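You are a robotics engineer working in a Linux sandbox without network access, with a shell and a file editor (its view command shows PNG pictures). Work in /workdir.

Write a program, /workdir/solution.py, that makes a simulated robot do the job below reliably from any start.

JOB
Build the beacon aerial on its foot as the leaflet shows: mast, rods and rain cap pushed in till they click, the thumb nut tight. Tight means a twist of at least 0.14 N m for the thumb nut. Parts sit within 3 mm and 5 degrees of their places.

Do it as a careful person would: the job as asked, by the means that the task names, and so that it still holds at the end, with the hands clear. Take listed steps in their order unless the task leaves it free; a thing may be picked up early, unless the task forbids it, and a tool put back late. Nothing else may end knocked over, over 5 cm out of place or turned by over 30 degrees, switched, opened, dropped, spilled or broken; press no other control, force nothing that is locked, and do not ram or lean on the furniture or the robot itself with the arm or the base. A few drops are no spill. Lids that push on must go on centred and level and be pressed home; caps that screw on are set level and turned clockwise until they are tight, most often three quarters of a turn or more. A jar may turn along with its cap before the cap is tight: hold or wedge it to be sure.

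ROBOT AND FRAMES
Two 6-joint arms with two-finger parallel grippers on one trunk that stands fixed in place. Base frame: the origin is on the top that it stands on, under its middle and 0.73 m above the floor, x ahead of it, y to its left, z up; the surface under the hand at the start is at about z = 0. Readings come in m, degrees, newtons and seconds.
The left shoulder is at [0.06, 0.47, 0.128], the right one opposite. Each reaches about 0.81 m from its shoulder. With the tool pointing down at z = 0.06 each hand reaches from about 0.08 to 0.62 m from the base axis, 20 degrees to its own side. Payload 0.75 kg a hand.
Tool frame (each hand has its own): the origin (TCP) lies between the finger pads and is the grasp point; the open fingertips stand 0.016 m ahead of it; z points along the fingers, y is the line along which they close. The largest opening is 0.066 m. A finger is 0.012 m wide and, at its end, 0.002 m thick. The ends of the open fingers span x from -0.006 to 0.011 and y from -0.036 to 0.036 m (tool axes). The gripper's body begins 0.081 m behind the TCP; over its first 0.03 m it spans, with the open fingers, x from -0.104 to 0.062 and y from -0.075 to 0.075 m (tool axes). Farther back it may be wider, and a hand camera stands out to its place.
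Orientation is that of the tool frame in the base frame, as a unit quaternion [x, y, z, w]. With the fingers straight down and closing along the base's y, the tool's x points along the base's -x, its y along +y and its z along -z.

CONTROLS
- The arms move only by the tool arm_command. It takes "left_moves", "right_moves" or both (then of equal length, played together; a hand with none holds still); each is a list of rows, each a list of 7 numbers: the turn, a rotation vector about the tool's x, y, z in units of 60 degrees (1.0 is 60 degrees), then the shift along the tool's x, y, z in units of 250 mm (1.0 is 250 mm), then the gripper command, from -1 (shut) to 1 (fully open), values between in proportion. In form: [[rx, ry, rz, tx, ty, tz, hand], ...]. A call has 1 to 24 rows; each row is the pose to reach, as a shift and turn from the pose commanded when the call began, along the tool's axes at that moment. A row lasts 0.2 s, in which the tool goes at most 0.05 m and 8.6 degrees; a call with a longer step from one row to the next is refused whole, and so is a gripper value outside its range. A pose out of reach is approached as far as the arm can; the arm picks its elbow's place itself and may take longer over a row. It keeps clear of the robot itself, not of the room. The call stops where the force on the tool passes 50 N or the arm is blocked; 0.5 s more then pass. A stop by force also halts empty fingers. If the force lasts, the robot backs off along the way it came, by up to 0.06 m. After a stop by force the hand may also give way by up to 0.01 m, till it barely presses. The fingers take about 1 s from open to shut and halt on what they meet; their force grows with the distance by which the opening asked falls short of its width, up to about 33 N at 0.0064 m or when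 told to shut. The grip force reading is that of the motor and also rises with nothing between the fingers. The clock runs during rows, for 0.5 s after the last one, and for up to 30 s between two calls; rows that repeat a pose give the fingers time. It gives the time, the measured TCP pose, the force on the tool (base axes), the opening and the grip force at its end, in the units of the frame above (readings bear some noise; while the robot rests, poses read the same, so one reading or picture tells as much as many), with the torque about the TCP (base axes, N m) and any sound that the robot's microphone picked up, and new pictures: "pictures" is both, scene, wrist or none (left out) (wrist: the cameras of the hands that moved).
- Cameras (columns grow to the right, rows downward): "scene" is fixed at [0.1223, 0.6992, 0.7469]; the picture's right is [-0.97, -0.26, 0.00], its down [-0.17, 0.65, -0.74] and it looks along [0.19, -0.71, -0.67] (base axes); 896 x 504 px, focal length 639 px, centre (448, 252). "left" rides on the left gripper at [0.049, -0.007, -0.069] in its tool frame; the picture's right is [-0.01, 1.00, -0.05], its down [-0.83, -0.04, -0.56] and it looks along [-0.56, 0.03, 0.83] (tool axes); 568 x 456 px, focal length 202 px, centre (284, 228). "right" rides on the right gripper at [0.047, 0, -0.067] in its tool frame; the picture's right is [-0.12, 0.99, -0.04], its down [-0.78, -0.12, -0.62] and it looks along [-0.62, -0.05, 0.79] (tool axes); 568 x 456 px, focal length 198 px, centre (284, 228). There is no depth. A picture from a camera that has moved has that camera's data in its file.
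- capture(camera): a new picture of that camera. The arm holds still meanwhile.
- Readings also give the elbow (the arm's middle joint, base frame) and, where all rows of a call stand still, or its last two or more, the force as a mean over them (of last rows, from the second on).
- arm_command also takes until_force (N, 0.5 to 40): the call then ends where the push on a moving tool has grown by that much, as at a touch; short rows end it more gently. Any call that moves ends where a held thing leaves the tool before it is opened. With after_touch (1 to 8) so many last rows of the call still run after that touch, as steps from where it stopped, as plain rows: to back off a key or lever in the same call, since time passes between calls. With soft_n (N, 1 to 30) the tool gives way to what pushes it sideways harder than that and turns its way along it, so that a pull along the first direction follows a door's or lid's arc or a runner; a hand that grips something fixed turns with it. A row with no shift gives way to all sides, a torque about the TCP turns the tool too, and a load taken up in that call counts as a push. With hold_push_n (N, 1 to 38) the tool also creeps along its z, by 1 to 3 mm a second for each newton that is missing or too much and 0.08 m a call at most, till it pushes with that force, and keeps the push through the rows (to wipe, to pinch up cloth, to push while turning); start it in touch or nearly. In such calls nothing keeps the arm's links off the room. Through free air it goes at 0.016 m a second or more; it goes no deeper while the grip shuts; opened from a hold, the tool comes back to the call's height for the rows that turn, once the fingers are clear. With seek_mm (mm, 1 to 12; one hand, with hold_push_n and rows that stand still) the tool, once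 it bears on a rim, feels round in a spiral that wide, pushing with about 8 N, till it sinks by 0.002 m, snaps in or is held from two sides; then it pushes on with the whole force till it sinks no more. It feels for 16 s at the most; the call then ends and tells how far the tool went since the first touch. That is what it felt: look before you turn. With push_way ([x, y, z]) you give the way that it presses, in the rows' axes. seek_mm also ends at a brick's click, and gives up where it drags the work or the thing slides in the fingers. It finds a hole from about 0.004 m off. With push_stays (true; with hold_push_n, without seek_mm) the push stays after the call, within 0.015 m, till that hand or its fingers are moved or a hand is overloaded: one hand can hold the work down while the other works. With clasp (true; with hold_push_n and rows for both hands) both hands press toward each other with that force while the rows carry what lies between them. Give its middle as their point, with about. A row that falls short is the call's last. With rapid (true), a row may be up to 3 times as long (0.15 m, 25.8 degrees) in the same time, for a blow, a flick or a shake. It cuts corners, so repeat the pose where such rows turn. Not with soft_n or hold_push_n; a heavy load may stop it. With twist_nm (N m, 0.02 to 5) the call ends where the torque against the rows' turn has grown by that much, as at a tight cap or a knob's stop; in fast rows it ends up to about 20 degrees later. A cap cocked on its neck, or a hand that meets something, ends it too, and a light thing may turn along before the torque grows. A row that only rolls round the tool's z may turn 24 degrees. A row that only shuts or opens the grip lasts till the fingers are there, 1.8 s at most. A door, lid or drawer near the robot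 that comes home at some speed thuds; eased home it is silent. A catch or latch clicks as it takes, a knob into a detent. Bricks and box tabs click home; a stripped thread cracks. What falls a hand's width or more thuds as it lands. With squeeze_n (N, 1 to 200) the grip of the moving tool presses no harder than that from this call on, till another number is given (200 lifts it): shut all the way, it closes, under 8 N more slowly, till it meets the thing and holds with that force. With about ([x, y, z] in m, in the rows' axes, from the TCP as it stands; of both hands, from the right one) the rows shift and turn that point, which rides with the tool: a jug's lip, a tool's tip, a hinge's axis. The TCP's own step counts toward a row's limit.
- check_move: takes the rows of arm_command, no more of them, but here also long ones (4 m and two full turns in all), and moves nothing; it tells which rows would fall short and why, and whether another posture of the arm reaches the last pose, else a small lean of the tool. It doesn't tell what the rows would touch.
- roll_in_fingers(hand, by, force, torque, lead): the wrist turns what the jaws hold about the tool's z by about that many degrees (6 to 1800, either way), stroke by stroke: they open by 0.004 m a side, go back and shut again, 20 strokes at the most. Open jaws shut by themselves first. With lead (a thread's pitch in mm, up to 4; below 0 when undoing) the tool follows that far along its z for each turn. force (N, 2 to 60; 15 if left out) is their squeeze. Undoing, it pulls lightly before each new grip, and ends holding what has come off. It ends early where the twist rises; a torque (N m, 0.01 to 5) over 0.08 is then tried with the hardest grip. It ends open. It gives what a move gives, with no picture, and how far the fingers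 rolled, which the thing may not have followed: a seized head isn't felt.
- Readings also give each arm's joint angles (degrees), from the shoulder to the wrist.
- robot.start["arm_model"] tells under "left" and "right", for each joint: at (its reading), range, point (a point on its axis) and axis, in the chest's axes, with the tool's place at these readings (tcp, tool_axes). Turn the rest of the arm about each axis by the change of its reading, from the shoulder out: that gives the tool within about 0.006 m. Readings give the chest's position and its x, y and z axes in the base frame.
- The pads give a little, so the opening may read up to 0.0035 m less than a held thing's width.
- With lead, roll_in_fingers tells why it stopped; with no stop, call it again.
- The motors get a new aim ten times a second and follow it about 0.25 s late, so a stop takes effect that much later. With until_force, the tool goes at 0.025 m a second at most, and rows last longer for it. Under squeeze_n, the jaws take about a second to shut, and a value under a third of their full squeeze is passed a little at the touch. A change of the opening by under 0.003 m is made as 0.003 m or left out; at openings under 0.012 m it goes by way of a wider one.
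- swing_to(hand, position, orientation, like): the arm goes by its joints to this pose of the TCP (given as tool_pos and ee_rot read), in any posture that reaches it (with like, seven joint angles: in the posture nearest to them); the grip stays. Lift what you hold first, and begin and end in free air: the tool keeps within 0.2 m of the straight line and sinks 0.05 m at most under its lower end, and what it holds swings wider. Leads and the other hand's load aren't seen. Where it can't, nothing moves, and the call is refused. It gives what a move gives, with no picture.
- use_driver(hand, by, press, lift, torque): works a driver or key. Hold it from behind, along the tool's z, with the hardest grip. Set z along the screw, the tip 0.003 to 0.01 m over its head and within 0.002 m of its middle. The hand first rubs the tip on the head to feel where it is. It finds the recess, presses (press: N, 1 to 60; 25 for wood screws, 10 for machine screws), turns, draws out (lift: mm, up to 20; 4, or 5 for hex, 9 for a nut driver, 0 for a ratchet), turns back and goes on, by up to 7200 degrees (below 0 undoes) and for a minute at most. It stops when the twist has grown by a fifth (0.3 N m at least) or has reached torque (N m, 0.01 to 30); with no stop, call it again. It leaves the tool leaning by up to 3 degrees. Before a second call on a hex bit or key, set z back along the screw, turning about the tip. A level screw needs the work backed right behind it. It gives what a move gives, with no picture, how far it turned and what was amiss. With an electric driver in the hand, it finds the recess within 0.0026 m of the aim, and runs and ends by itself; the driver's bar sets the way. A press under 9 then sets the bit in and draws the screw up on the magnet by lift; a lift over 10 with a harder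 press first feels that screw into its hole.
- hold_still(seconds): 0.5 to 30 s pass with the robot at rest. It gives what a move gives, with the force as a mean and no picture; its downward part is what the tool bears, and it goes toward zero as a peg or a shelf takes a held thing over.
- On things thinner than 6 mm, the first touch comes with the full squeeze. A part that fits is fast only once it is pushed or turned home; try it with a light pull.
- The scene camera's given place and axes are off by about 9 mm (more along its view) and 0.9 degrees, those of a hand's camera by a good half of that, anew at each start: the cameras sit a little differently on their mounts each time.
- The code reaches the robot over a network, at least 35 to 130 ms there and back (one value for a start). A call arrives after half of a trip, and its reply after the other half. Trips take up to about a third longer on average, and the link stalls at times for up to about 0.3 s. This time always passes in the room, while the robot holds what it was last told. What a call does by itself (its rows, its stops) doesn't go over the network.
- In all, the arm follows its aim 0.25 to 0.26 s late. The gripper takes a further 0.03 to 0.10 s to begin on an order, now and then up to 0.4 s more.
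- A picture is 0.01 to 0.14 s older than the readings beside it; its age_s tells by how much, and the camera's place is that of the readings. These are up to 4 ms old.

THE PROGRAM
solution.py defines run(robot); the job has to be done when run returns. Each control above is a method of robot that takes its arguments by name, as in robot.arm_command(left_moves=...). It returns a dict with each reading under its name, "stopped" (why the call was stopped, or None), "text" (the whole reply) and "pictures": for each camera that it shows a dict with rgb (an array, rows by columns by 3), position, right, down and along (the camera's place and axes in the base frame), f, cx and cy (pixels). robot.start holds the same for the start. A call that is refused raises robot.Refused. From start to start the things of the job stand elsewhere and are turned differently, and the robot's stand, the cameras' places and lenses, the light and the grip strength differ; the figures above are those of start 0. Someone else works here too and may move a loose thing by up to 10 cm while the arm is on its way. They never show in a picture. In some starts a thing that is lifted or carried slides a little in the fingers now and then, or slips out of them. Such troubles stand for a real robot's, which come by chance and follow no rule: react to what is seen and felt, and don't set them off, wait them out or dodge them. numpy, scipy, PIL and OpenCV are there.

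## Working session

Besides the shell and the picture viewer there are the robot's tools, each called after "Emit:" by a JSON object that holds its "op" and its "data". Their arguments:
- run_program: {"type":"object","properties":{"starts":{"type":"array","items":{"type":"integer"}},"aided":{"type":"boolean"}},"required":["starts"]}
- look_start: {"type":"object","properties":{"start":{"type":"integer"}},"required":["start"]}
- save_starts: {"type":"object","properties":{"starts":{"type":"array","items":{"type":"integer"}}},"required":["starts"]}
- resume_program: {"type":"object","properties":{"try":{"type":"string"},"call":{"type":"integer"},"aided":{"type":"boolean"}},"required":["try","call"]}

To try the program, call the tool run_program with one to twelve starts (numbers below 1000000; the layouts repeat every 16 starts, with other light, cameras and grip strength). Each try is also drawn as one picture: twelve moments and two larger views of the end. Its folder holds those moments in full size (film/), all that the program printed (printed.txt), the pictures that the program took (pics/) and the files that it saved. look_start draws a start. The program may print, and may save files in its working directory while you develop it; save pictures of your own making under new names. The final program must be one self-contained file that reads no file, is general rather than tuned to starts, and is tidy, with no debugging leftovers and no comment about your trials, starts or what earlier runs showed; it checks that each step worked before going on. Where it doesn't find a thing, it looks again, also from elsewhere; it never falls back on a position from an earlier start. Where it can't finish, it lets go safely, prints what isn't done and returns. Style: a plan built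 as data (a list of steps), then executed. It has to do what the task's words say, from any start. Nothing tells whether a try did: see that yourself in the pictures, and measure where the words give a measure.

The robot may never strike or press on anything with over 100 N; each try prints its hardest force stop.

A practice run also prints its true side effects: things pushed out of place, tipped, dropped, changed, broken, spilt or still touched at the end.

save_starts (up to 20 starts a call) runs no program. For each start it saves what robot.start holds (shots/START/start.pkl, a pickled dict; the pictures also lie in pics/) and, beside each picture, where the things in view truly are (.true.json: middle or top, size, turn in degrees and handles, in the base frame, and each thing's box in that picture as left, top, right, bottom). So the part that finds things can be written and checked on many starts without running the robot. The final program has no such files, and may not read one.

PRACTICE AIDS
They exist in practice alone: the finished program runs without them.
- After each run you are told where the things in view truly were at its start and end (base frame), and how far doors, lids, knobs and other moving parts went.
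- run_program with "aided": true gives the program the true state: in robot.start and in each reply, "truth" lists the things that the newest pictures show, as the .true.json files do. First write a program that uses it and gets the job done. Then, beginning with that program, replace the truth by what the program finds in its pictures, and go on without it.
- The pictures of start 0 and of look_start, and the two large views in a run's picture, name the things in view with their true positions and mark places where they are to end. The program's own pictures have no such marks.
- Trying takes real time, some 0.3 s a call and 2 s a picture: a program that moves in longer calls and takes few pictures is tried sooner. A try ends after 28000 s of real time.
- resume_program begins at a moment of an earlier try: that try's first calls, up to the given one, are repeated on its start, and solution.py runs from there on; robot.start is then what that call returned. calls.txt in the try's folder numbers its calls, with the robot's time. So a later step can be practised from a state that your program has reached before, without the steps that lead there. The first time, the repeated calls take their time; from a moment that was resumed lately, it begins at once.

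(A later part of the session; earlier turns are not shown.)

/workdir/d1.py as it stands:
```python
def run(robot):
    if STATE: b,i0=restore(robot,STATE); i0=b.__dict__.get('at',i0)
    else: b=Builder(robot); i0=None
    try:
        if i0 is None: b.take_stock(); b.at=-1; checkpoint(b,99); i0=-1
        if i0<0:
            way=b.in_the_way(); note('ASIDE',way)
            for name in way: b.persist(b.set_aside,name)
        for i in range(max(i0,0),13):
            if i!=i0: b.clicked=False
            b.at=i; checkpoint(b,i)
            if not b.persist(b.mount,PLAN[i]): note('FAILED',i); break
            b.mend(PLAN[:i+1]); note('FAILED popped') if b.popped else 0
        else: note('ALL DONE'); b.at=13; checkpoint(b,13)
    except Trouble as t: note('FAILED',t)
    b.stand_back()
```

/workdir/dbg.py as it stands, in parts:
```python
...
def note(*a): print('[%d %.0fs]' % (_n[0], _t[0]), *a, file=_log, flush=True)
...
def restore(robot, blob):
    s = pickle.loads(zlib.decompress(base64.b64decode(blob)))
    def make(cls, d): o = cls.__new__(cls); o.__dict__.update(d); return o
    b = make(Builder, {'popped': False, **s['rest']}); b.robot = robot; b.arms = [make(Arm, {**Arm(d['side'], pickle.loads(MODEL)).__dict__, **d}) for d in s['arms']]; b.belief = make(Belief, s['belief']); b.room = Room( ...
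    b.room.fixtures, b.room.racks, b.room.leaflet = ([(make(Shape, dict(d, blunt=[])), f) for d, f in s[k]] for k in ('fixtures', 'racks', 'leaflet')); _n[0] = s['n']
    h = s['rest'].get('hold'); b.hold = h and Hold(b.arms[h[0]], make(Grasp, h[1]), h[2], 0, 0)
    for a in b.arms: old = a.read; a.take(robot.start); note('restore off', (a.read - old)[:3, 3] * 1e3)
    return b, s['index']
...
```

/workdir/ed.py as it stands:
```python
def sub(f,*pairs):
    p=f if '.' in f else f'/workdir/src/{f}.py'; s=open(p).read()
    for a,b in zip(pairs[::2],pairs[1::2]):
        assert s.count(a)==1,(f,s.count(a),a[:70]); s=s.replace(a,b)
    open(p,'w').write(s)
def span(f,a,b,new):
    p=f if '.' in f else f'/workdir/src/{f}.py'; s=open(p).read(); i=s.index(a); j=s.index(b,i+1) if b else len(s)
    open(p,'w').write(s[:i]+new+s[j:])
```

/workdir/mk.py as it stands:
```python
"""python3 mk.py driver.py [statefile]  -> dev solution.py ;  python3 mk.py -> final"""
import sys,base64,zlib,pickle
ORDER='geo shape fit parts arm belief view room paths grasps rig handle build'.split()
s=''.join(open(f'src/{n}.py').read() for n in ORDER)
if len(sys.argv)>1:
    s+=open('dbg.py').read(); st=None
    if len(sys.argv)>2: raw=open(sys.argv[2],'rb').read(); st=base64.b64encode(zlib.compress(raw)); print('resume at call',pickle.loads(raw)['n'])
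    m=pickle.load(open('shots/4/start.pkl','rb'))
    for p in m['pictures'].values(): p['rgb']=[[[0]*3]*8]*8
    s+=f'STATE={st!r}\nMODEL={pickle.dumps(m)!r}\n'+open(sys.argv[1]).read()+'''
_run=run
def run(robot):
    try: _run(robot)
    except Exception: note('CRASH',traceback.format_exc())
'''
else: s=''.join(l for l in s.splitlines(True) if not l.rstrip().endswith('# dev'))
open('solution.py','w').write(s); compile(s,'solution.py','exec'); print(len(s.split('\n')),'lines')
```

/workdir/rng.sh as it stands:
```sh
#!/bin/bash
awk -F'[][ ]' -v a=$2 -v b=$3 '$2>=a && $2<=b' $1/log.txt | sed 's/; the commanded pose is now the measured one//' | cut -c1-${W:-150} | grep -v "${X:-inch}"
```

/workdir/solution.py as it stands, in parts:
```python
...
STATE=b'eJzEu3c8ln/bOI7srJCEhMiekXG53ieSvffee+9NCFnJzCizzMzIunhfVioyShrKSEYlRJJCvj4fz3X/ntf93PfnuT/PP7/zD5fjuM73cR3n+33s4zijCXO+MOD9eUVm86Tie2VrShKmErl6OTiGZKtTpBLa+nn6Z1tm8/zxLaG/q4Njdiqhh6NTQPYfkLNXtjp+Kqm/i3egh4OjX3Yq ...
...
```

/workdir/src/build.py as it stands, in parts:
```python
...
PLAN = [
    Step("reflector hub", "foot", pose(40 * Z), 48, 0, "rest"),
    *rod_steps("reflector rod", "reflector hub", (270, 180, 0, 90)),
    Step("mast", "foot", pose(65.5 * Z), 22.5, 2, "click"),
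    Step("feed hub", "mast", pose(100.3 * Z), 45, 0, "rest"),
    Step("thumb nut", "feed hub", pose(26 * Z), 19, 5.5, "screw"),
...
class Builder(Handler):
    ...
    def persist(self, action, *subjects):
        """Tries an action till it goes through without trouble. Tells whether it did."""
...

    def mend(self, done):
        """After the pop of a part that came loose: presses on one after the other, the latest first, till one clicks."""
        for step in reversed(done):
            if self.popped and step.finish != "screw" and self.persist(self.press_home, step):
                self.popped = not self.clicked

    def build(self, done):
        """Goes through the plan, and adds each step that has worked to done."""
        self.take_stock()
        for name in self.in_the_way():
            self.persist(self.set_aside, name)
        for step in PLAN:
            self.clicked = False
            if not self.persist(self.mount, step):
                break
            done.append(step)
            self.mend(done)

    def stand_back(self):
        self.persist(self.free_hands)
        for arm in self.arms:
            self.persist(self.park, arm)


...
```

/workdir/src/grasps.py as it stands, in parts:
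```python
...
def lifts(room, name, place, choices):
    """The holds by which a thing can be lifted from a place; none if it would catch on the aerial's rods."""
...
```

```bash
cd /workdir && ./rng.sh runs/044_start70 1045 2200 | grep -v "track\|push gap"
```

```text
[1079 0s] restore off [ 0.1 -0.1  0. ]
[1079 0s] restore off [-0.1 -0.2 -0.2]
[1079 0s] PRESS dipole rod 4 right
[1110 1882s] RESULT dipole rod 4 [ 0.  -0.  -0.7] [ 0.5  0.1 -0. ]
[1110 1882s] PRESS dipole rod 3 right
[1127 1911s] TEXT ['stopped in row 5 (right hand): the arm was blocked']
[1128 1913s] TEXT ['stopped in row 7 (right hand): the arm was blocked']
[1129 1915s] TEXT ['stopped in row 8 (right hand): the arm was blocked']
[1130 1917s] TEXT ['stopped in row 7 (right hand): the arm was blocked']
[1131 1919s] TEXT ['stopped in row 7 (right hand): the arm was blocked']
[1132 1921s] TEXT ['stopped in row 8 (right hand): the arm was blocked']
[1136 1926s] RESULT dipole rod 3 [ 0.2  0.1 -0.7] [-0.1  0.4  0. ]
[1136 1926s] PRESS dipole rod 2 left
[1171 1976s] RESULT dipole rod 2 [-0.1  0.  -0.4] [ 0.1 -0.3  0. ]
[1171 1976s] PRESS dipole rod 1 right
[1208 2027s] RESULT dipole rod 1 [ 0.3  0.2 -0.5] [ 0.   0.3 -0. ]
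[1208 2027s] TROUBLE no hand gets at the feed hub
[1208 2027s] CHECKPOINT 1408
[1210 2030s] TROUBLE no hand gets at the feed hub
[1210 2030s] CHECKPOINT 1410
[1212 2033s] TROUBLE no hand gets at the feed hub
[1212 2033s] CHECKPOINT 1412
[1214 2035s] TROUBLE no hand gets at the feed hub
[1214 2035s] CHECKPOINT 1414
[1216 2037s] TROUBLE no hand gets at the feed hub
[1216 2037s] CHECKPOINT 1416
[1218 2039s] TROUBLE no hand gets at the feed hub
[1218 2039s] CHECKPOINT 1418
[1218 2039s] TROUBLE no hand gets at the mast
[1218 2039s] CHECKPOINT 1418
[1220 2041s] TROUBLE no hand gets at the mast
[1220 2041s] CHECKPOINT 1420
[1222 2043s] TROUBLE no hand gets at the mast
[1222 2043s] CHECKPOINT 1422
[1224 2045s] TROUBLE no hand gets at the mast
[1224 2045s] CHECKPOINT 1424
[1226 2047s] TROUBLE no hand gets at the mast
[1226 2047s] CHECKPOINT 1426
[1228 2049s] TROUBLE no hand gets at the mast
[1228 2049s] CHECKPOINT 1428
[1228 2049s] TROUBLE no hand gets at the reflector rod 4
[1228 2049s] CHECKPOINT 1428
[1230 2053s] TROUBLE no hand gets at the reflector rod 4
[1230 2053s] CHECKPOINT 1430
[1232 2057s] TROUBLE no hand gets at the reflector rod 4
[1232 2057s] CHECKPOINT 1432
[1234 2061s] TROUBLE no hand gets at the reflector rod 4
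[1234 2061s] CHECKPOINT 1434
[1236 2065s] TROUBLE no hand gets at the reflector rod 4
[1236 2065s] CHECKPOINT 1436
[1238 2069s] TROUBLE no hand gets at the reflector rod 4
[1238 2069s] CHECKPOINT 1438
[1238 2069s] TROUBLE no hand gets at the reflector rod 3
[1238 2069s] CHECKPOINT 1438
[1240 2074s] TROUBLE no hand gets at the reflector rod 3
[1240 2074s] CHECKPOINT 1440
[1242 2077s] TROUBLE no hand gets at the reflector rod 3
[1242 2077s] CHECKPOINT 1442
[1244 2080s] TROUBLE no hand gets at the reflector rod 3
[1244 2080s] CHECKPOINT 1444
[1246 2083s] TROUBLE no hand gets at the reflector rod 3
[1246 2083s] CHECKPOINT 1446
[1248 2086s] TROUBLE no hand gets at the reflector rod 3
[1248 2086s] CHECKPOINT 1448
[1248 2086s] TROUBLE no hand gets at the reflector rod 2
[1248 2086s] CHECKPOINT 1448
[1250 2091s] TROUBLE no hand gets at the reflector rod 2
[1250 2091s] CHECKPOINT 1450
[1252 2095s] TROUBLE no hand gets at the reflector rod 2
[1252 2095s] CHECKPOINT 1452
[1254 2099s] TROUBLE no hand gets at the reflector rod 2
[1254 2099s] CHECKPOINT 1454
[1256 2102s] TROUBLE no hand gets at the reflector rod 2
[1256 2102s] CHECKPOINT 1456
[1258 2106s] TROUBLE no hand gets at the reflector rod 2
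[1258 2106s] CHECKPOINT 1458
[1258 2106s] TROUBLE no hand gets at the reflector rod 1
[1258 2106s] CHECKPOINT 1458
[1260 2111s] TROUBLE no hand gets at the reflector rod 1
[1260 2111s] CHECKPOINT 1460
[1262 2114s] TROUBLE no hand gets at the reflector rod 1
[1262 2114s] CHECKPOINT 1462
[1264 2118s] TROUBLE no hand gets at the reflector rod 1
[1264 2118s] CHECKPOINT 1464
[1266 2121s] TROUBLE no hand gets at the reflector rod 1
[1266 2121s] CHECKPOINT 1466
[1268 2124s] TROUBLE no hand gets at the reflector rod 1
[1268 2124s] CHECKPOINT 1468
[1268 2124s] TROUBLE no hand gets at the reflector hub
[1268 2124s] CHECKPOINT 1468
[1270 2127s] TROUBLE no hand gets at the reflector hub
[1270 2127s] CHECKPOINT 1470
[1272 2129s] TROUBLE no hand gets at the reflector hub
[1272 2129s] CHECKPOINT 1472
[1274 2131s] TROUBLE no hand gets at the reflector hub
[1274 2131s] CHECKPOINT 1474
[1276 2134s] TROUBLE no hand gets at the reflector hub
[1276 2134s] CHECKPOINT 1476
[1278 2136s] TROUBLE no hand gets at the reflector hub
[1278 2136s] CHECKPOINT 1478
[1278 2136s] popped True
```

```bash
cd /workdir && python3 - <<'E'
from ed import *
span('build','    def mend(self, done):','    def build(self, done):','''    def mend(self):
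        """After the pop of a catch that let go: a push on the cap sends the mast home again."""
        if self.popped and self.persist(self.press_home, PLAN[-1]):
            self.popped = not self.clicked

''')
sub('build','''                break
            done.append(step)
            self.mend(done)
''','''                return
            done.append(step)
        self.mend()
''')
for d in ('d1.py','d10.py'): sub(d,"            b.mend(PLAN[:i+1]); note('FAILED popped') if b.popped else 0\n","","else: note('ALL DONE');","else: b.mend(); note('ALL DONE',b.popped);")
E
cat > d11.py <<'E'
def run(robot):
    b,i0=restore(robot,STATE); b.popped=True; b.mend(); note('popped',b.popped); b.stand_back()
E
python3 mk.py d11.py runs/042_start70/state13.pkl
```

```text
resume at call 1158
2076 lines
```

Emit:
{"op": "resume_program", "data": {"try": "042_start70", "call": 1158, "aided": true}}

```text
start 70: the program ran to its end; ended at 2034 s after 31 calls; force stops 0; side effects: none; picture: runs/045_start70/film.png
truly, at the start (base frame, m): reflector hub middle [0.36, -0.137, 0.005], turned -26.0 degrees; feed hub middle [0.339, -0.323, 0.008], turned 107.0 degrees; aerial mast middle [0.291, -0.248, 0.07], turned 99.0 degrees; reflector rod middle [0.289, 0.258, 0.015], turned -117.0 degrees; reflector rod middle [0.272, 0.224, 0.015], turned -117.0 degrees; reflector rod middle [0.255, 0.189, 0.015], turned -117.0 degrees; reflector rod middle [0.237, 0.155, 0.015], turned -117.0 degrees; dipole rod middle [0.143, -0.225, 0.015], turned -69.0 degrees; dipole rod middle [0.156, -0.261, 0.015], turned -69.0 degrees; dipole rod middle [0.17, -0.297, 0.015], turned -69.0 degrees; dipole rod middle [0.183, -0.333, 0.015], turned -69.0 degrees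; thumb nut middle [0.18, -0.047, 0.0], turned 126.0 degrees; rain cap middle [0.228, 0.036, 0.007], turned 164.0 degrees; reflector rod rack middle [0.273, 0.201, 0.004], turned -117.0 degrees; mast block middle [0.291, -0.248, 0.003], turned -90.0 degrees; leaflet middle [0.588, -0.093, 0.125], turned -107.0 degrees
truly, at the end (base frame, m): reflector hub middle [0.294, -0.033, 0.043], turned 135.0 degrees; feed hub middle [0.294, -0.033, 0.167], turned 44.0 degrees; aerial mast middle [0.294, -0.033, 0.125], turned 133.0 degrees; reflector rod middle [0.224, 0.036, 0.043], turned 45.0 degrees; reflector rod middle [0.363, 0.037, 0.043], turned -45.0 degrees; reflector rod middle [0.225, -0.103, 0.043], turned 135.0 degrees; reflector rod middle [0.364, -0.102, 0.043], turned -135.0 degrees; dipole rod middle [0.358, 0.029, 0.164], turned -46.0 degrees; dipole rod middle [0.233, 0.031, 0.164], turned -136.0 degrees; dipole rod middle [0.355, -0.096, 0.164], turned -136.0 degrees; dipole rod middle [0.23, -0.094, 0.164], turned 134.0 degrees; rain cap middle [0.294, -0.033, 0.192], turned 88.0 degrees; mast block middle [0.287, -0.25, 0.003], turned -87.0 degrees; reflector rod rack middle [0.273, 0.201, 0.004], turned -116.0 degrees
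```

```bash
cd /workdir && ./rng.sh runs/045_start70 1045 2200 | grep -v "track" | head -30
```

```text
[1158 0s] restore off [0.1 0.  0.1]
[1158 0s] restore off [-0.1  0.  -0.2]
[1158 0s] PRESS rain cap right
[1169 2008s] push gap 2.6 lat [-0.2  0.3 -0. ] rot [-0.1  0.1 -0.1] F 0.5 of 0 [-1.  -1.6 -0.5]
[1170 2008s] push gap 2.1 lat [-0.   0.9 -0. ] rot [ 0.   0.  -0.1] F 2.3 of 0 [-1.1  0.  -2.3]
[1171 2010s] push gap 1.9 lat [0.3 1.6 0. ] rot [-0.   0.1 -0.1] F 2.1 of 3 [ 1.7  5.5 -2.1]
[1172 2010s] push gap 1.9 lat [0.1 1.9 0. ] rot [ 0.1  0.2 -0.1] F 3.1 of 6 [ 1.2  5.1 -3.1]
[1173 2012s] push gap 1.9 lat [0.1 2.  0. ] rot [ 0.1  0.2 -0.1] F 5.0 of 9 [ 1.3  4.5 -5. ]
[1174 2012s] push gap 1.6 lat [0.4 2.5 0. ] rot [ 0.2 -0.  -0.1] F 8.7 of 12 [ 3.2  6.8 -8.7]
[1175 2014s] push gap 1.6 lat [0.3 2.4 0. ] rot [ 0.1  0.1 -0.1] F 11.3 of 15 [  2.6   5.1 -11.3]
[1176 2015s] push gap 1.5 lat [0.6 2.6 0. ] rot [ 0.1 -0.1 -0. ] F 13.3 of 18 [  3.2   6.4 -13.3]
[1177 2016s] push gap 0.5 lat [0.7 2.8 0. ] rot [ 0.1 -0.1 -0. ] F 18.2 of 21 [  1.3   1.9 -18.2]
[1178 2017s] push gap 0.5 lat [0.8 2.8 0. ] rot [ 0.1 -0.1 -0. ] F 18.4 of 20 [  1.7   1.6 -18.4]
[1179 2018s] push gap 0.5 lat [0.6 2.6 0. ] rot [-0.   0.1 -0.1] F 20.1 of 23 [  1.8   2.9 -20.1]
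[1180 2019s] push gap 0.5 lat [0.3 2.3 0. ] rot [-0.1  0.2 -0.1] F 25.6 of 26 [ -0.8   0.7 -25.6]
[1181 2020s] push gap 0.4 lat [0.5 2.5 0. ] rot [-0.1  0.1 -0.1] F 29.1 of 29 [  2.6   4.9 -29.1]
[1182 2021s] push gap 0.4 lat [0.5 2.4 0. ] rot [-0.1  0.1 -0.1] F 33.7 of 32 [  3.3   5.3 -33.7]
[1186 2027s] RESULT rain cap [ 0.1 -0.1 -1.2] [-0.2  0.4  0. ]
[1186 2027s] popped True
```

```bash
cd /workdir && python3 - <<'E'
from ed import *
span('build','    def mend(self):','    def build(self, done):','')
sub('build','''        self.mend()
''','''        if self.popped:
            # A catch has let go on the way. A firm push on the cap sends the mast home again.
            self.popped = not self.persist(self.press_home, PLAN[-1])
''')
for d in ('d1.py','d10.py'): sub(d,"b.mend(); ","")
E
python3 mk.py d10.py; cp -r src old/src_046
```

```text
2099 lines
```

Emit:
{"op": "run_program", "data": {"starts": [75,77,78,79,80,81], "aided": true}}

```text
start 75: the program ran to its end; ended at 2184 s after 1221 calls; force stops 0; side effects: none; picture: runs/046_start75/film.png
truly, at the start (base frame, m): reflector hub middle [0.485, -0.045, 0.011], turned 12.0 degrees; feed hub middle [0.368, 0.037, 0.014], turned 131.0 degrees; aerial mast middle [0.496, -0.256, 0.076], turned -38.0 degrees; reflector rod middle [0.335, 0.263, 0.022], turned -67.0 degrees; reflector rod middle [0.35, 0.228, 0.022], turned -67.0 degrees; reflector rod middle [0.365, 0.192, 0.022], turned -67.0 degrees; reflector rod middle [0.38, 0.157, 0.022], turned -67.0 degrees; dipole rod middle [0.19, -0.253, 0.022], turned -54.0 degrees; dipole rod middle [0.212, -0.284, 0.022], turned -54.0 degrees; dipole rod middle [0.235, -0.315, 0.022], turned -54.0 degrees; dipole rod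 middle [0.257, -0.346, 0.022], turned -54.0 degrees; thumb nut middle [0.286, -0.132, 0.007], turned -67.0 degrees; rain cap middle [0.203, -0.08, 0.014], turned -57.0 degrees; reflector rod rack middle [0.368, 0.214, 0.011], turned -67.0 degrees; dipole rod rack middle [0.24, -0.287, 0.011], turned -54.0 degrees; mast block middle [0.496, -0.256, 0.01], turned -131.0 degrees
truly, at the end (base frame, m): reflector hub middle [0.326, -0.07, 0.05], turned 138.0 degrees; aerial mast middle [0.326, -0.07, 0.131], turned -43.0 degrees; reflector rod middle [0.254, -0.005, 0.05], turned -132.0 degrees; reflector rod middle [0.392, 0.002, 0.05], turned -42.0 degrees; reflector rod middle [0.261, -0.142, 0.05], turned 138.0 degrees; reflector rod middle [0.398, -0.136, 0.05], turned -132.0 degrees; dipole rod middle [0.386, -0.006, 0.17], turned -43.0 degrees; dipole rod middle [0.262, -0.01, 0.17], turned -133.0 degrees; dipole rod middle [0.267, -0.134, 0.17], turned 137.0 degrees; rain cap middle [0.001, -0.067, 0.019], turned 103.0 degrees; dipole rod rack middle [0.235, -0.293, 0.011], turned -53.0 degrees; reflector rod rack middle [0.365, 0.218, 0.011], turned -67.0 degrees; mast block middle [0.495, -0.257, 0.01], turned -130.0 degrees
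Trouble: the thumb nut has been moved.
Trouble: made slip.
Trouble: made slip.
Trouble: made slip.
Trouble: made slip.
Trouble: made slip.
Trouble: made slip.
Trouble: made slip.
Trouble: the rain cap is nowhere to be seen.
Trouble: the rain cap is nowhere to be seen.
Trouble: the rain cap is nowhere to be seen.
Trouble: the rain cap is nowhere to be seen.
Trouble: the rain cap is nowhere to be seen.

start 77: the program ran to its end; ended at 2221 s after 1306 calls; force stops 1, the hardest at 51 N; side effects: none; picture: runs/046_start77/film.png
truly, at the start (base frame, m): reflector hub middle [0.481, -0.021, 0.004], turned -144.0 degrees; feed hub middle [0.329, 0.134, 0.007], turned -93.0 degrees; aerial mast middle [0.387, -0.147, 0.069], turned 88.0 degrees; reflector rod middle [0.342, 0.378, 0.015], turned -116.0 degrees; reflector rod middle [0.325, 0.344, 0.015], turned -116.0 degrees; reflector rod middle [0.308, 0.31, 0.015], turned -116.0 degrees; reflector rod middle [0.29, 0.276, 0.015], turned -116.0 degrees; dipole rod middle [0.15, -0.226, 0.015], turned -108.0 degrees; dipole rod middle [0.138, -0.262, 0.015], turned -108.0 degrees; dipole rod middle [0.127, -0.298, 0.015], turned -108.0 degrees; dipole rod middle [0.115, -0.335, 0.015], turned -108.0 degrees; thumb nut middle [0.115, 0.041, 0.0], turned 114.0 degrees; rain cap middle [0.396, -0.302, 0.007], turned -83.0 degrees; mast block middle [0.387, -0.147, 0.003], turned -92.0 degrees; reflector rod rack middle [0.333, 0.304, 0.004], turned -116.0 degrees; dipole rod rack middle [0.152, -0.286, 0.004], turned -108.0 degrees
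truly, at the end (base frame, m): reflector hub middle [0.299, -0.002, 0.043], turned 134.0 degrees; feed hub middle [0.299, -0.002, 0.166], turned -136.0 degrees; aerial mast middle [0.299, -0.003, 0.125], turned -46.0 degrees; reflector rod middle [0.231, 0.067, 0.043], turned 44.0 degrees; reflector rod middle [0.368, 0.066, 0.043], turned -46.0 degrees; reflector rod middle [0.229, -0.07, 0.043], turned 134.0 degrees; reflector rod middle [0.367, -0.072, 0.043], turned 44.0 degrees; dipole rod middle [0.361, 0.059, 0.163], turned -46.0 degrees; dipole rod middle [0.237, 0.06, 0.163], turned 44.0 degrees; dipole rod middle [0.36, -0.065, 0.163], turned -136.0 degrees; dipole rod middle [0.236, -0.064, 0.163], turned -46.0 degrees; thumb nut middle [0.299, -0.003, 0.184], turned -149.0 degrees; rain cap middle [0.294, 0.006, 0.207], turned 78.0 degrees; reflector rod rack middle [0.332, 0.304, 0.004], turned -116.0 degrees; dipole rod rack middle [0.155, -0.289, 0.004], turned -108.0 degrees
Trouble: made slip.
Trouble: made slip.
Trouble: made slip.
Trouble: made slip.
Trouble: the left arm stopped: it could not reach.
Trouble: made slip.
Trouble: made slip.
Trouble: made slip.
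Trouble: the right arm stopped: stopped in row 3 (right hand): the force on the tool passed its limit at 51 N (the readings are from after the stop); the commanded pose is now the measured one.
Trouble: the rain cap has not stayed in.
Trouble: the rain cap has not stayed in.
Trouble: the rain cap is nowhere to be seen.
Trouble: the rain cap is nowhere to be seen.

start 78: the program ran to its end; ended at 1329 s after 746 calls; force stops 0; side effects: none; picture: runs/046_start78/film.png
truly, at the start (base frame, m): reflector hub middle [0.296, 0.096, 0.007], turned -115.0 degrees; feed hub middle [0.482, -0.295, 0.01], turned 166.0 degrees; aerial mast middle [0.403, -0.229, 0.072], turned 80.0 degrees; reflector rod middle [0.15, 0.305, 0.017], turned -63.0 degrees; reflector rod middle [0.168, 0.271, 0.016], turned -63.0 degrees; reflector rod middle [0.186, 0.236, 0.015], turned -63.0 degrees; reflector rod middle [0.203, 0.202, 0.014], turned -63.0 degrees; dipole rod middle [0.258, -0.206, 0.018], turned -81.0 degrees; dipole rod middle [0.263, -0.244, 0.018], turned -81.0 degrees; dipole rod middle [0.269, -0.282, 0.018], turned -81.0 degrees; dipole rod middle [0.275, -0.321, 0.018], turned -81.0 degrees; thumb nut middle [0.435, 0.165, 0.002], turned 147.0 degrees; rain cap middle [0.445, -0.025, 0.01], turned 57.0 degrees; mast block middle [0.403, -0.229, 0.005], turned -109.0 degrees; dipole rod rack middle [0.287, -0.26, 0.007], turned -81.0 degrees; reflector rod rack middle [0.237, 0.273, 0.007], turned -56.0 degrees
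truly, at the end (base frame, m): reflector hub middle [0.279, -0.037, 0.046], turned -130.0 degrees; feed hub middle [0.482, -0.295, 0.01], turned 166.0 degrees; aerial mast middle [0.228, -0.12, 0.008], turned 116.0 degrees; reflector rod middle [0.204, 0.026, 0.046], turned 50.0 degrees; reflector rod middle [0.343, 0.038, 0.046], turned -40.0 degrees; reflector rod middle [0.216, -0.112, 0.046], turned 140.0 degrees; reflector rod middle [0.355, -0.1, 0.046], turned 50.0 degrees; dipole rod middle [0.217, -0.213, 0.015], turned -110.0 degrees; dipole rod middle [0.263, -0.244, 0.018], turned -81.0 degrees; dipole rod middle [0.269, -0.283, 0.018], turned -81.0 degrees; dipole rod middle [0.275, -0.321, 0.018], turned -81.0 degrees; thumb nut middle [0.435, 0.165, 0.002], turned 147.0 degrees; rain cap middle [0.445, -0.025, 0.01], turned 57.0 degrees; reflector rod rack middle [0.237, 0.273, 0.007], turned -56.0 degrees; dipole rod rack middle [0.286, -0.261, 0.007], turned -81.0 degrees; mast block middle [0.401, -0.231, 0.005], turned -107.0 degrees
Trouble: made slip.
Trouble: made slip.
Trouble: made slip.
Trouble: made slip.
Trouble: the mast is nowhere to be seen.
Trouble: the mast is nowhere to be seen.
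Trouble: the mast is nowhere to be seen.
Trouble: the mast is nowhere to be seen.
Trouble: the mast is nowhere to be seen.

start 79: the program ran to its end; ended at 2760 s after 1631 calls; force stops 2, the hardest at 66 N; side effects: none; picture: runs/046_start79/film.png
truly, at the start (base frame, m): reflector hub middle [0.256, 0.262, 0.012], turned -163.0 degrees; feed hub middle [0.494, 0.068, 0.015], turned 57.0 degrees; aerial mast middle [0.473, -0.232, 0.075], turned 16.0 degrees; reflector rod middle [0.397, 0.245, 0.022], turned -93.0 degrees; reflector rod middle [0.395, 0.208, 0.022], turned -93.0 degrees; reflector rod middle [0.393, 0.17, 0.022], turned -93.0 degrees; reflector rod middle [0.391, 0.133, 0.022], turned -93.0 degrees; dipole rod middle [0.333, -0.176, 0.022], turned -103.0 degrees; dipole rod middle [0.324, -0.213, 0.022], turned -103.0 degrees; dipole rod middle [0.316, -0.249, 0.022], turned -103.0 degrees; dipole rod middle [0.307, -0.286, 0.022], turned -103.0 degrees; thumb nut middle [0.345, 0.063, 0.007], turned 155.0 degrees; rain cap middle [0.173, -0.039, 0.014], turned 36.0 degrees; reflector rod rack middle [0.405, 0.188, 0.011], turned -93.0 degrees; dipole rod rack middle [0.34, -0.236, 0.011], turned -103.0 degrees; mast block middle [0.473, -0.232, 0.01], turned -83.0 degrees
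truly, at the end (base frame, m): reflector hub middle [0.341, -0.053, 0.049], turned 141.0 degrees; feed hub middle [0.341, -0.053, 0.17], turned -129.0 degrees; aerial mast middle [0.341, -0.053, 0.13], turned 141.0 degrees; reflector rod middle [0.267, 0.007, 0.049], turned 51.0 degrees; reflector rod middle [0.402, 0.021, 0.049], turned -39.0 degrees; reflector rod middle [0.281, -0.128, 0.049], turned 141.0 degrees; reflector rod middle [0.415, -0.114, 0.049], turned -129.0 degrees; dipole rod middle [0.395, 0.014, 0.168], turned -39.0 degrees; dipole rod middle [0.274, 0.001, 0.168], turned 51.0 degrees; dipole rod middle [0.408, -0.107, 0.168], turned -129.0 degrees; dipole rod middle [0.287, -0.12, 0.168], turned 141.0 degrees; rain cap middle [0.342, -0.052, 0.194], turned -132.0 degrees; dipole rod rack middle [0.339, -0.238, 0.011], turned -104.0 degrees; reflector rod rack middle [0.421, 0.266, 0.011], turned -97.0 degrees; mast block middle [0.473, -0.232, 0.01], turned -82.0 degrees
Trouble: made slip.
Trouble: made slip.
Trouble: made slip.
Trouble: the reflector rod 4 is not home.
Trouble: made slip.
Trouble: made slip.
Trouble: made slip.
Trouble: made slip.
Trouble: made slip.
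Trouble: the dipole rod 3 is nowhere to be seen.
Trouble: made slip.
Trouble: the right arm stopped: stopped in row 2 (right hand): the force on the tool passed its limit at 52 N (the readings are from after the stop); the commanded pose is now the measured one.
Trouble: the right arm stopped: stopped in row 1 (right hand): the force on the tool passed its limit at 66 N (the readings are from after the stop); the commanded pose is now the measured one.
Trouble: made slip.

start 80: the program ran to its end; ended at 1924 s after 1185 calls; force stops 0; side effects: none; picture: runs/046_start80/film.png
truly, at the start (base frame, m): reflector hub middle [0.485, 0.046, 0.012], turned -117.0 degrees; feed hub middle [0.221, 0.179, 0.015], turned -105.0 degrees; aerial mast middle [0.445, -0.064, 0.079], turned 28.0 degrees; reflector rod middle [0.443, 0.33, 0.023], turned -116.0 degrees; reflector rod middle [0.425, 0.294, 0.023], turned -116.0 degrees; reflector rod middle [0.408, 0.259, 0.023], turned -116.0 degrees; reflector rod middle [0.39, 0.223, 0.023], turned -116.0 degrees; dipole rod middle [0.256, -0.205, 0.023], turned -111.0 degrees; dipole rod middle [0.242, -0.242, 0.023], turned -111.0 degrees; dipole rod middle [0.227, -0.279, 0.023], turned -111.0 degrees; dipole rod middle [0.213, -0.316, 0.023], turned -111.0 degrees; thumb nut middle [0.34, -0.022, 0.007], turned -41.0 degrees; rain cap middle [0.242, -0.034, 0.015], turned 131.0 degrees; reflector rod rack middle [0.427, 0.272, 0.012], turned -116.0 degrees; mast block middle [0.445, -0.064, 0.01], turned -61.0 degrees; dipole rod rack middle [0.254, -0.268, 0.012], turned -111.0 degrees
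truly, at the end (base frame, m): reflector hub middle [0.292, 0.037, 0.052], turned 128.0 degrees; feed hub middle [0.292, 0.037, 0.18], turned -51.0 degrees; aerial mast middle [0.292, 0.037, 0.137], turned 40.0 degrees; reflector rod middle [0.229, 0.116, 0.052], turned 38.0 degrees; reflector rod middle [0.371, 0.1, 0.052], turned -52.0 degrees; reflector rod middle [0.213, -0.025, 0.052], turned 128.0 degrees; reflector rod middle [0.354, -0.042, 0.052], turned -142.0 degrees; dipole rod middle [0.362, 0.095, 0.177], turned -51.0 degrees; dipole rod middle [0.234, 0.108, 0.177], turned 39.0 degrees; dipole rod middle [0.349, -0.033, 0.177], turned -141.0 degrees; dipole rod middle [0.221, -0.02, 0.177], turned 129.0 degrees; rain cap middle [0.292, 0.037, 0.205], turned -14.0 degrees; dipole rod rack middle [0.253, -0.273, 0.012], turned -111.0 degrees; reflector rod rack middle [0.426, 0.272, 0.012], turned -116.0 degrees
Trouble: made slip.
Trouble: made slip.
Trouble: made slip.
Trouble: made slip.
Trouble: made slip.

start 81: the program ran to its end; ended at 1703 s after 1043 calls; force stops 6, the hardest at 74 N; side effects: none; picture: runs/046_start81/film.png
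truly, at the start (base frame, m): reflector hub middle [0.534, -0.024, 0.011], turned -170.0 degrees; feed hub middle [0.349, -0.418, 0.014], turned 119.0 degrees; aerial mast middle [0.441, -0.223, 0.079], turned 154.0 degrees; reflector rod middle [0.452, 0.279, 0.022], turned -99.0 degrees; reflector rod middle [0.446, 0.24, 0.022], turned -99.0 degrees; reflector rod middle [0.439, 0.201, 0.022], turned -99.0 degrees; reflector rod middle [0.433, 0.161, 0.022], turned -99.0 degrees; dipole rod middle [0.202, -0.252, 0.022], turned -74.0 degrees; dipole rod middle [0.213, -0.291, 0.022], turned -74.0 degrees; dipole rod middle [0.224, -0.329, 0.022], turned -74.0 degrees; dipole rod middle [0.234, -0.368, 0.022], turned -74.0 degrees; thumb nut middle [0.471, -0.06, 0.006], turned -3.0 degrees; rain cap middle [0.248, -0.044, 0.014], turned -124.0 degrees; reflector rod rack middle [0.454, 0.218, 0.011], turned -99.0 degrees; dipole rod rack middle [0.239, -0.304, 0.011], turned -74.0 degrees; mast block middle [0.441, -0.223, 0.009], turned -115.0 degrees
truly, at the end (base frame, m): reflector hub middle [0.314, -0.092, 0.051], turned -52.0 degrees; feed hub middle [0.314, -0.092, 0.18], turned -52.0 degrees; aerial mast middle [0.314, -0.092, 0.137], turned -142.0 degrees; reflector rod middle [0.251, -0.012, 0.051], turned 38.0 degrees; reflector rod middle [0.394, -0.029, 0.051], turned -52.0 degrees; reflector rod middle [0.234, -0.155, 0.051], turned 128.0 degrees; reflector rod middle [0.377, -0.172, 0.051], turned -142.0 degrees; dipole rod middle [0.386, -0.035, 0.177], turned -52.0 degrees; dipole rod middle [0.257, -0.02, 0.177], turned -142.0 degrees; dipole rod middle [0.371, -0.164, 0.177], turned -142.0 degrees; dipole rod middle [0.242, -0.149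, 0.177], turned 128.0 degrees; rain cap middle [0.314, -0.092, 0.206], turned -29.0 degrees; dipole rod rack middle [0.249, -0.303, 0.011], turned -72.0 degrees; mast block middle [0.441, -0.225, 0.009], turned -116.0 degrees; reflector rod rack middle [0.458, 0.214, 0.011], turned -100.0 degrees
Trouble: the right arm stopped: stopped in row 4 (right hand): the force on the tool passed its limit at 62 N (the readings are from after the stop); the commanded pose is now the measured one.
Trouble: the right arm stopped: stopped in row 3 (right hand): the force on the tool passed its limit at 73 N (the readings are from after the stop); the commanded pose is now the measured one.
Trouble: the right arm stopped: stopped in row 3 (right hand): the force on the tool passed its limit at 74 N (the readings are from after the stop); the commanded pose is now the measured one.
Trouble: the right arm stopped: stopped in row 3 (right hand): the force on the tool passed its limit at 68 N (the readings are from after the stop); the commanded pose is now the measured one.
Trouble: the right arm stopped: stopped in row 3 (right hand): the force on the tool passed its limit at 66 N (the readings are from after the stop); the commanded pose is now the measured one.
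Trouble: the right arm stopped: stopped in row 3 (right hand): the force on the tool passed its limit at 58 N (the readings are from after the stop); the commanded pose is now the measured one.
Trouble: made slip.
Trouble: made slip.
Trouble: made slip.
Trouble: something holds the left hand up.
Trouble: made slip.
Trouble: made slip.
Trouble: made slip.
```

```bash
cd /workdir && for d in runs/046_*; do echo == $d; grep -A20 CRASH $d/log.txt | tail -6; grep "DRAG\|TROUBLE\|FAILED\|DONE\|LOCATED\|pop\|force" $d/log.txt | grep -v "TROUBLE made slip" | cut -c1-110 | head -40; done
```

```text
== runs/046_start75
[33 82s] LOCATED reflector rod 3 90.5 [309.6 121.1  18.5] 1.29 1
[39 96s] LOCATED reflector rod 4 90.5 [294.  156.9  19.5] 1.10 1
[57 164s] LOCATED thumb nut 0 [ 221.1 -183.5   -8.1] 1.67 2
[57 164s] TROUBLE the thumb nut has been moved
[314 552s] DRAGTEST slip reflector rod 4 9 34 [311.3 180.3 103.9]
[348 612s] LOCATED reflector rod 4 90.5 [169.9 154.4   8.7] 0.98 3
[401 706s] DRAGTEST slip mast 8 17 [ 418.3 -154.1  177.7]
[411 724s] LOCATED mast 90 [ 469.  -185.3   13.1] 0.69 1
[568 960s] DRAGTEST slip thumb nut 6 13 [170.7 -82.3 270.2]
[578 976s] LOCATED thumb nut 0 [  95.4 -116.2  -11.9] 0.65 1
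[809 1416s] DRAGTEST slip dipole rod 2 7 21 [ 217.8 -235.6  276.9]
[839 1474s] LOCATED dipole rod 2 90.5 [ 193.6 -304.9   20.9] 0.74 3
[923 1612s] DRAGTEST slip dipole rod 3 8 21 [ 377.3 -120.4  218.4]
[933 1630s] LOCATED dipole rod 3 90.5 [ 262.6 -232.2   11.2] 0.47 1
[986 1710s] DRAGTEST slip dipole rod 4 3 30 [ 276.1 -263.5  152.4]
[1002 1744s] LOCATED dipole rod 4 90.5 [ 241.7 -370.7    7.8] 0.48 2
[1017 1778s] LOCATED dipole rod 4 90.5 [ 472.4 -466.1    5.6] 1.43 2
[1077 1879s] DRAGTEST slip rain cap 3 16 [197.9 -85.  247.9]
[1106 1935s] TROUBLE the rain cap is nowhere to be seen
[1134 1995s] TROUBLE the rain cap is nowhere to be seen
[1162 2055s] TROUBLE the rain cap is nowhere to be seen
[1190 2114s] TROUBLE the rain cap is nowhere to be seen
[1218 2173s] TROUBLE the rain cap is nowhere to be seen
[1218 2173s] FAILED 12
== runs/046_start77
[32 84s] LOCATED dipole rod 2 90.5 [  63.9 -236.1   21. ] 1.46 1
[38 98s] LOCATED dipole rod 3 90.5 [  38.7 -309.2   21.1] 1.33 1
[44 112s] LOCATED dipole rod 4 90.5 [  50.3 -272.1   16.6] 1.25 1
[115 254s] DRAGTEST slip reflector rod 1 4 16 [308.2 167.3 183.1]
[124 268s] LOCATED reflector rod 1 90.5 [226.9 157.4   6.7] 0.70 1
[252 475s] DRAGTEST slip reflector rod 4 4 28 [323.1 351.5  94.4]
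[261 489s] LOCATED reflector rod 4 90.5 [251.6 362.7  22.5] 0.78 1
[316 573s] DRAGTEST slip mast 5 11 [342.4 -66.8 187.8]
[326 593s] LOCATED mast 90 [ 275.6 -175.5   12.7] 0.75 1
[332 606s] LOCATED mast 90 [ 274.3 -174.8   13.9] 0.94 1
[332 606s] DRAG mast right [-17.9 -41.3   0. ] [-0. -0. 55.]
[504 850s] DRAGTEST slip thumb nut 4 12 [112.9  46.2 255. ]
[517 877s] LOCATED thumb nut 180 [130.6 -30.3   7.2] 1.10 1
[555 958s] TROUBLE the left arm stopped: it could not reach
[801 1429s] DRAGTEST slip dipole rod 1 7 30 [201.6  41.7 253.7]
[807 1441s] LOCATED dipole rod 1 90.5 [194.7  74.7  10.5] 0.38 2
[945 1647s] DRAGTEST slip dipole rod 4 4 42 [ 172.5 -176.1  137.5]
[955 1662s] LOCATED dipole rod 4 90.5 [ 120.7 -231.1   19.4] 0.82 1
[1010 1746s] DRAGTEST slip rain cap 4 20 [ 394.  -273.8  257.3]
[1038 1799s] LOCATED rain cap 0 [475.6 -84.9 -13.8] 0.74 3
[1097 1892s] TEXT ['stopped in row 3 (right hand): the force on the tool passed its limit at 51 N (the reading
[1097 1892s] TROUBLE the right arm stopped: stopped in row 3 (right hand): the force on the tool passed its li
[1196 2038s] LOCATED rain cap 0 [392.5 449.9 -14.2] 0.87 3
[1196 2038s] TROUBLE the rain cap has not stayed in
[1256 2123s] TROUBLE the rain cap has not stayed in
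[1279 2164s] TROUBLE the rain cap is nowhere to be seen
[1303 2211s] TROUBLE the rain cap is nowhere to be seen
[1303 2211s] FAILED 12
== runs/046_start78
[32 84s] LOCATED dipole rod 2 90.5 [ 184.4 -252.3   21. ] 1.07 1
[38 97s] LOCATED dipole rod 3 90.5 [ 195.8 -330.    22.1] 0.98 1
[44 110s] LOCATED dipole rod 4 90.5 [ 178.1 -215.    21. ] 0.83 1
[51 132s] LOCATED feed hub 0 [ 475.9 -291.5    3.8] 1.04 1
[127 256s] DRAGTEST slip reflector rod 1 3 8 [156.6  38.4 102.8]
[142 284s] LOCATED reflector rod 1 90.5 [153.1  65.1   8.8] 0.86 2
[188 358s] DRAGTEST slip reflector rod 1 3 17 [197.9   0.5 127.7]
[207 396s] LOCATED reflector rod 1 90.5 [142.5 -22.1  10.2] 0.45 2
[360 606s] DRAGTEST slip reflector rod 3 3 12 [179.8 138.  163.6]
[375 636s] LOCATED reflector rod 3 90.5 [129.7 161.   10.7] 0.80 2
[511 818s] DRAGTEST slip mast 4 11 [ 328.1 -104.9  217.9]
[552 902s] TROUBLE the mast is nowhere to be seen
[599 1005s] TROUBLE the mast is nowhere to be seen
[647 1111s] TROUBLE the mast is nowhere to be seen
[695 1217s] TROUBLE the mast is nowhere to be seen
[743 1321s] TROUBLE the mast is nowhere to be seen
[743 1321s] FAILED 5
== runs/046_start79
[33 79s] LOCATED reflector rod 4 90.5 [315.1 211.   19.7] 1.12 1
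[71 173s] DRAGTEST slip reflector hub 4 12 [286.  122.2 152.1]
[80 191s] LOCATED reflector hub 90 [285.5 193.8  24.5] 0.74 1
[93 220s] LOCATED reflector hub 90 [218.  221.6  24. ] 0.61 2
[204 393s] DRAGTEST slip reflector rod 1 4 17 [ 251.5 -102.   148.8]
[214 411s] LOCATED reflector rod 1 90.5 [ 202.6 -136.7   -0.7] 0.61 1
[263 494s] DRAGTEST slip reflector rod 2 7 21 [357.4  64.4 145.8]
[272 508s] LOCATED reflector rod 2 90.5 [342.2 118.    4.4] 0.54 1
[447 768s] TROUBLE the reflector rod 4 is not home
[488 831s] DRAGTEST slip mast 9 25 [340.4 -60.5 181.4]
[502 862s] LOCATED mast 90 [351.2 -14.2  15.3] 0.90 2
[512 891s] LOCATED mast 90 [350.2 -14.   15.4] 0.79 2
[512 891s] DRAG mast left [ 36.8 114.2  -0. ] [12.1 37.5 38.4]
[640 1080s] DRAGTEST slip feed hub 7 12 [398.2  -3.4 267.2]
[666 1130s] LOCATED feed hub 90 [524.3  93.9  22.5] 0.64 3
[802 1347s] DRAGTEST slip thumb nut 4 38 [178.6 -21.9 233.2]
[818 1382s] LOCATED thumb nut 180 [ 94.8 -59.5  10. ] 1.79 2
[1036 1807s] DRAGTEST slip dipole rod 1 9 15 [305.4   3.4 266.3]
[1060 1852s] LOCATED dipole rod 1 90.5 [318.5 309.4  14.6] 0.96 3
[1192 2056s] DRAGTEST slip dipole rod 3 4 12 [ 297.1 -213.4  263.5]
[1220 2108s] TROUBLE the dipole rod 3 is nowhere to be seen
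[1250 2172s] LOCATED dipole rod 3 90.5 [ 199.7 -212.1   14. ] 0.30 4
[1325 2279s] DRAGTEST slip dipole rod 4 5 39 [ 262.5 -272.7   99.6]
[1341 2308s] LOCATED dipole rod 4 90.5 [ 140.4 -297.5    8. ] 1.16 2
[1353 2326s] TEXT ['stopped in row 2 (right hand): the force on the tool passed its limit at 52 N (the reading
[1353 2326s] TROUBLE the right arm stopped: stopped in row 2 (right hand): the force on the tool passed its li
[1369 2351s] TEXT ['stopped in row 1 (right hand): the force on the tool passed its limit at 66 N (the reading
[1369 2351s] TROUBLE the right arm stopped: stopped in row 1 (right hand): the force on the tool passed its li
[1468 2500s] DRAGTEST slip rain cap 5 12 [218.8 -46.7 247.3]
[1499 2557s] LOCATED rain cap 180 [111.4 210.1  31.4] 0.43 3
[1628 2753s] ALL DONE False
== runs/046_start80
[237 396s] DRAGTEST slip reflector rod 2 2 19 [364.2 242.5 146.4]
[246 411s] LOCATED reflector rod 2 90.5 [318.8 308.2  22.8] 0.65 1
[434 675s] DRAGTEST slip feed hub 2 23 [161.7 229.1 221.8]
[444 695s] LOCATED feed hub 180 [154.1 178.7  35.5] 0.64 1
[566 869s] DRAGTEST slip thumb nut 9 22 [166.5 120.7 262.9]
[575 887s] LOCATED thumb nut 180 [238.8  91.7   5.7] 1.91 1
[582 905s] LOCATED thumb nut 180 [236.   93.7   4.2] 1.47 1
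[582 905s] DRAG thumb nut left [-60.  103.9   0. ] [-10.1  10.1  53.1]
[969 1563s] DRAGTEST slip dipole rod 4 8 38 [ 242.8 -162.9  163.4]
[979 1580s] LOCATED dipole rod 4 90.5 [ 210.8 -161.    11.1] 0.71 1
[1048 1699s] DRAGTEST slip rain cap 6 16 [124.8 -97.8 299.9]
[1079 1758s] LOCATED rain cap 180 [ 101.9 -156.4   33.6] 1.20 3
[1181 1916s] ALL DONE False
== runs/046_start81
[70 141s] TEXT ['stopped in row 4 (right hand): the force on the tool passed its limit at 62 N (the readings a
[70 141s] TROUBLE the right arm stopped: stopped in row 4 (right hand): the force on the tool passed its limit
[73 145s] TEXT ['stopped in row 3 (right hand): the force on the tool passed its limit at 73 N (the readings a
[73 145s] TROUBLE the right arm stopped: stopped in row 3 (right hand): the force on the tool passed its limit
[76 148s] TEXT ['stopped in row 3 (right hand): the force on the tool passed its limit at 74 N (the readings a
[76 148s] TROUBLE the right arm stopped: stopped in row 3 (right hand): the force on the tool passed its limit
[79 152s] TEXT ['stopped in row 3 (right hand): the force on the tool passed its limit at 68 N (the readings a
[79 152s] TROUBLE the right arm stopped: stopped in row 3 (right hand): the force on the tool passed its limit
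[82 156s] TEXT ['stopped in row 3 (right hand): the force on the tool passed its limit at 66 N (the readings a
[82 156s] TROUBLE the right arm stopped: stopped in row 3 (right hand): the force on the tool passed its limit
[85 160s] TEXT ['stopped in row 3 (right hand): the force on the tool passed its limit at 58 N (the readings a
[85 160s] TROUBLE the right arm stopped: stopped in row 3 (right hand): the force on the tool passed its limit
[305 465s] DRAGTEST slip reflector rod 4 6 35 [338.8  51.2 107.4]
[314 479s] LOCATED reflector rod 4 90.5 [340.8 149.4   5.9] 0.63 1
[412 625s] DRAGTEST slip feed hub 2 22 [ 344.3 -411.3  221.3]
[429 661s] LOCATED feed hub 0 [ 507.2 -319.6   -0.4] 0.81 2
[499 750s] DRAGTEST slip thumb nut 4 10 [426.3 -99.6 261.4]
[513 779s] LOCATED thumb nut 90 [405.2 184.   16. ] 0.49 2
[521 797s] TROUBLE something holds the left hand up
[532 818s] LOCATED thumb nut 90 [408.8 179.5  15.6] 0.49 1
[540 836s] LOCATED thumb nut 90 [408.7 180.   14.3] 0.48 1
[554 867s] LOCATED thumb nut 52 [436.6 278.1   5.2] 0.36 2
[593 943s] LOCATED thumb nut 0 [434.1 -95.6  -6.6] 1.25 3
[761 1268s] DRAGTEST slip dipole rod 2 8 22 [ 215.9 -214.4  280.4]
[767 1277s] LOCATED dipole rod 2 90.5 [ 172.  -271.5   21.5] 0.34 2
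[868 1410s] DRAGTEST slip dipole rod 4 4 32 [ 210.  -370.2   97.9]
[878 1427s] LOCATED dipole rod 4 90.5 [ 205.  -451.7   12.5] 0.72 1
[940 1526s] LOCATED rain cap 0 [145.8 -28.6  -1.5] 2.18 3
[952 1554s] DRAGTEST slip rain cap 8 13 [278.  -70.9 297.2]
[979 1606s] LOCATED rain cap 0 [212.9 -54.3  -1.5] 2.05 3
[1040 1697s] ALL DONE False
```

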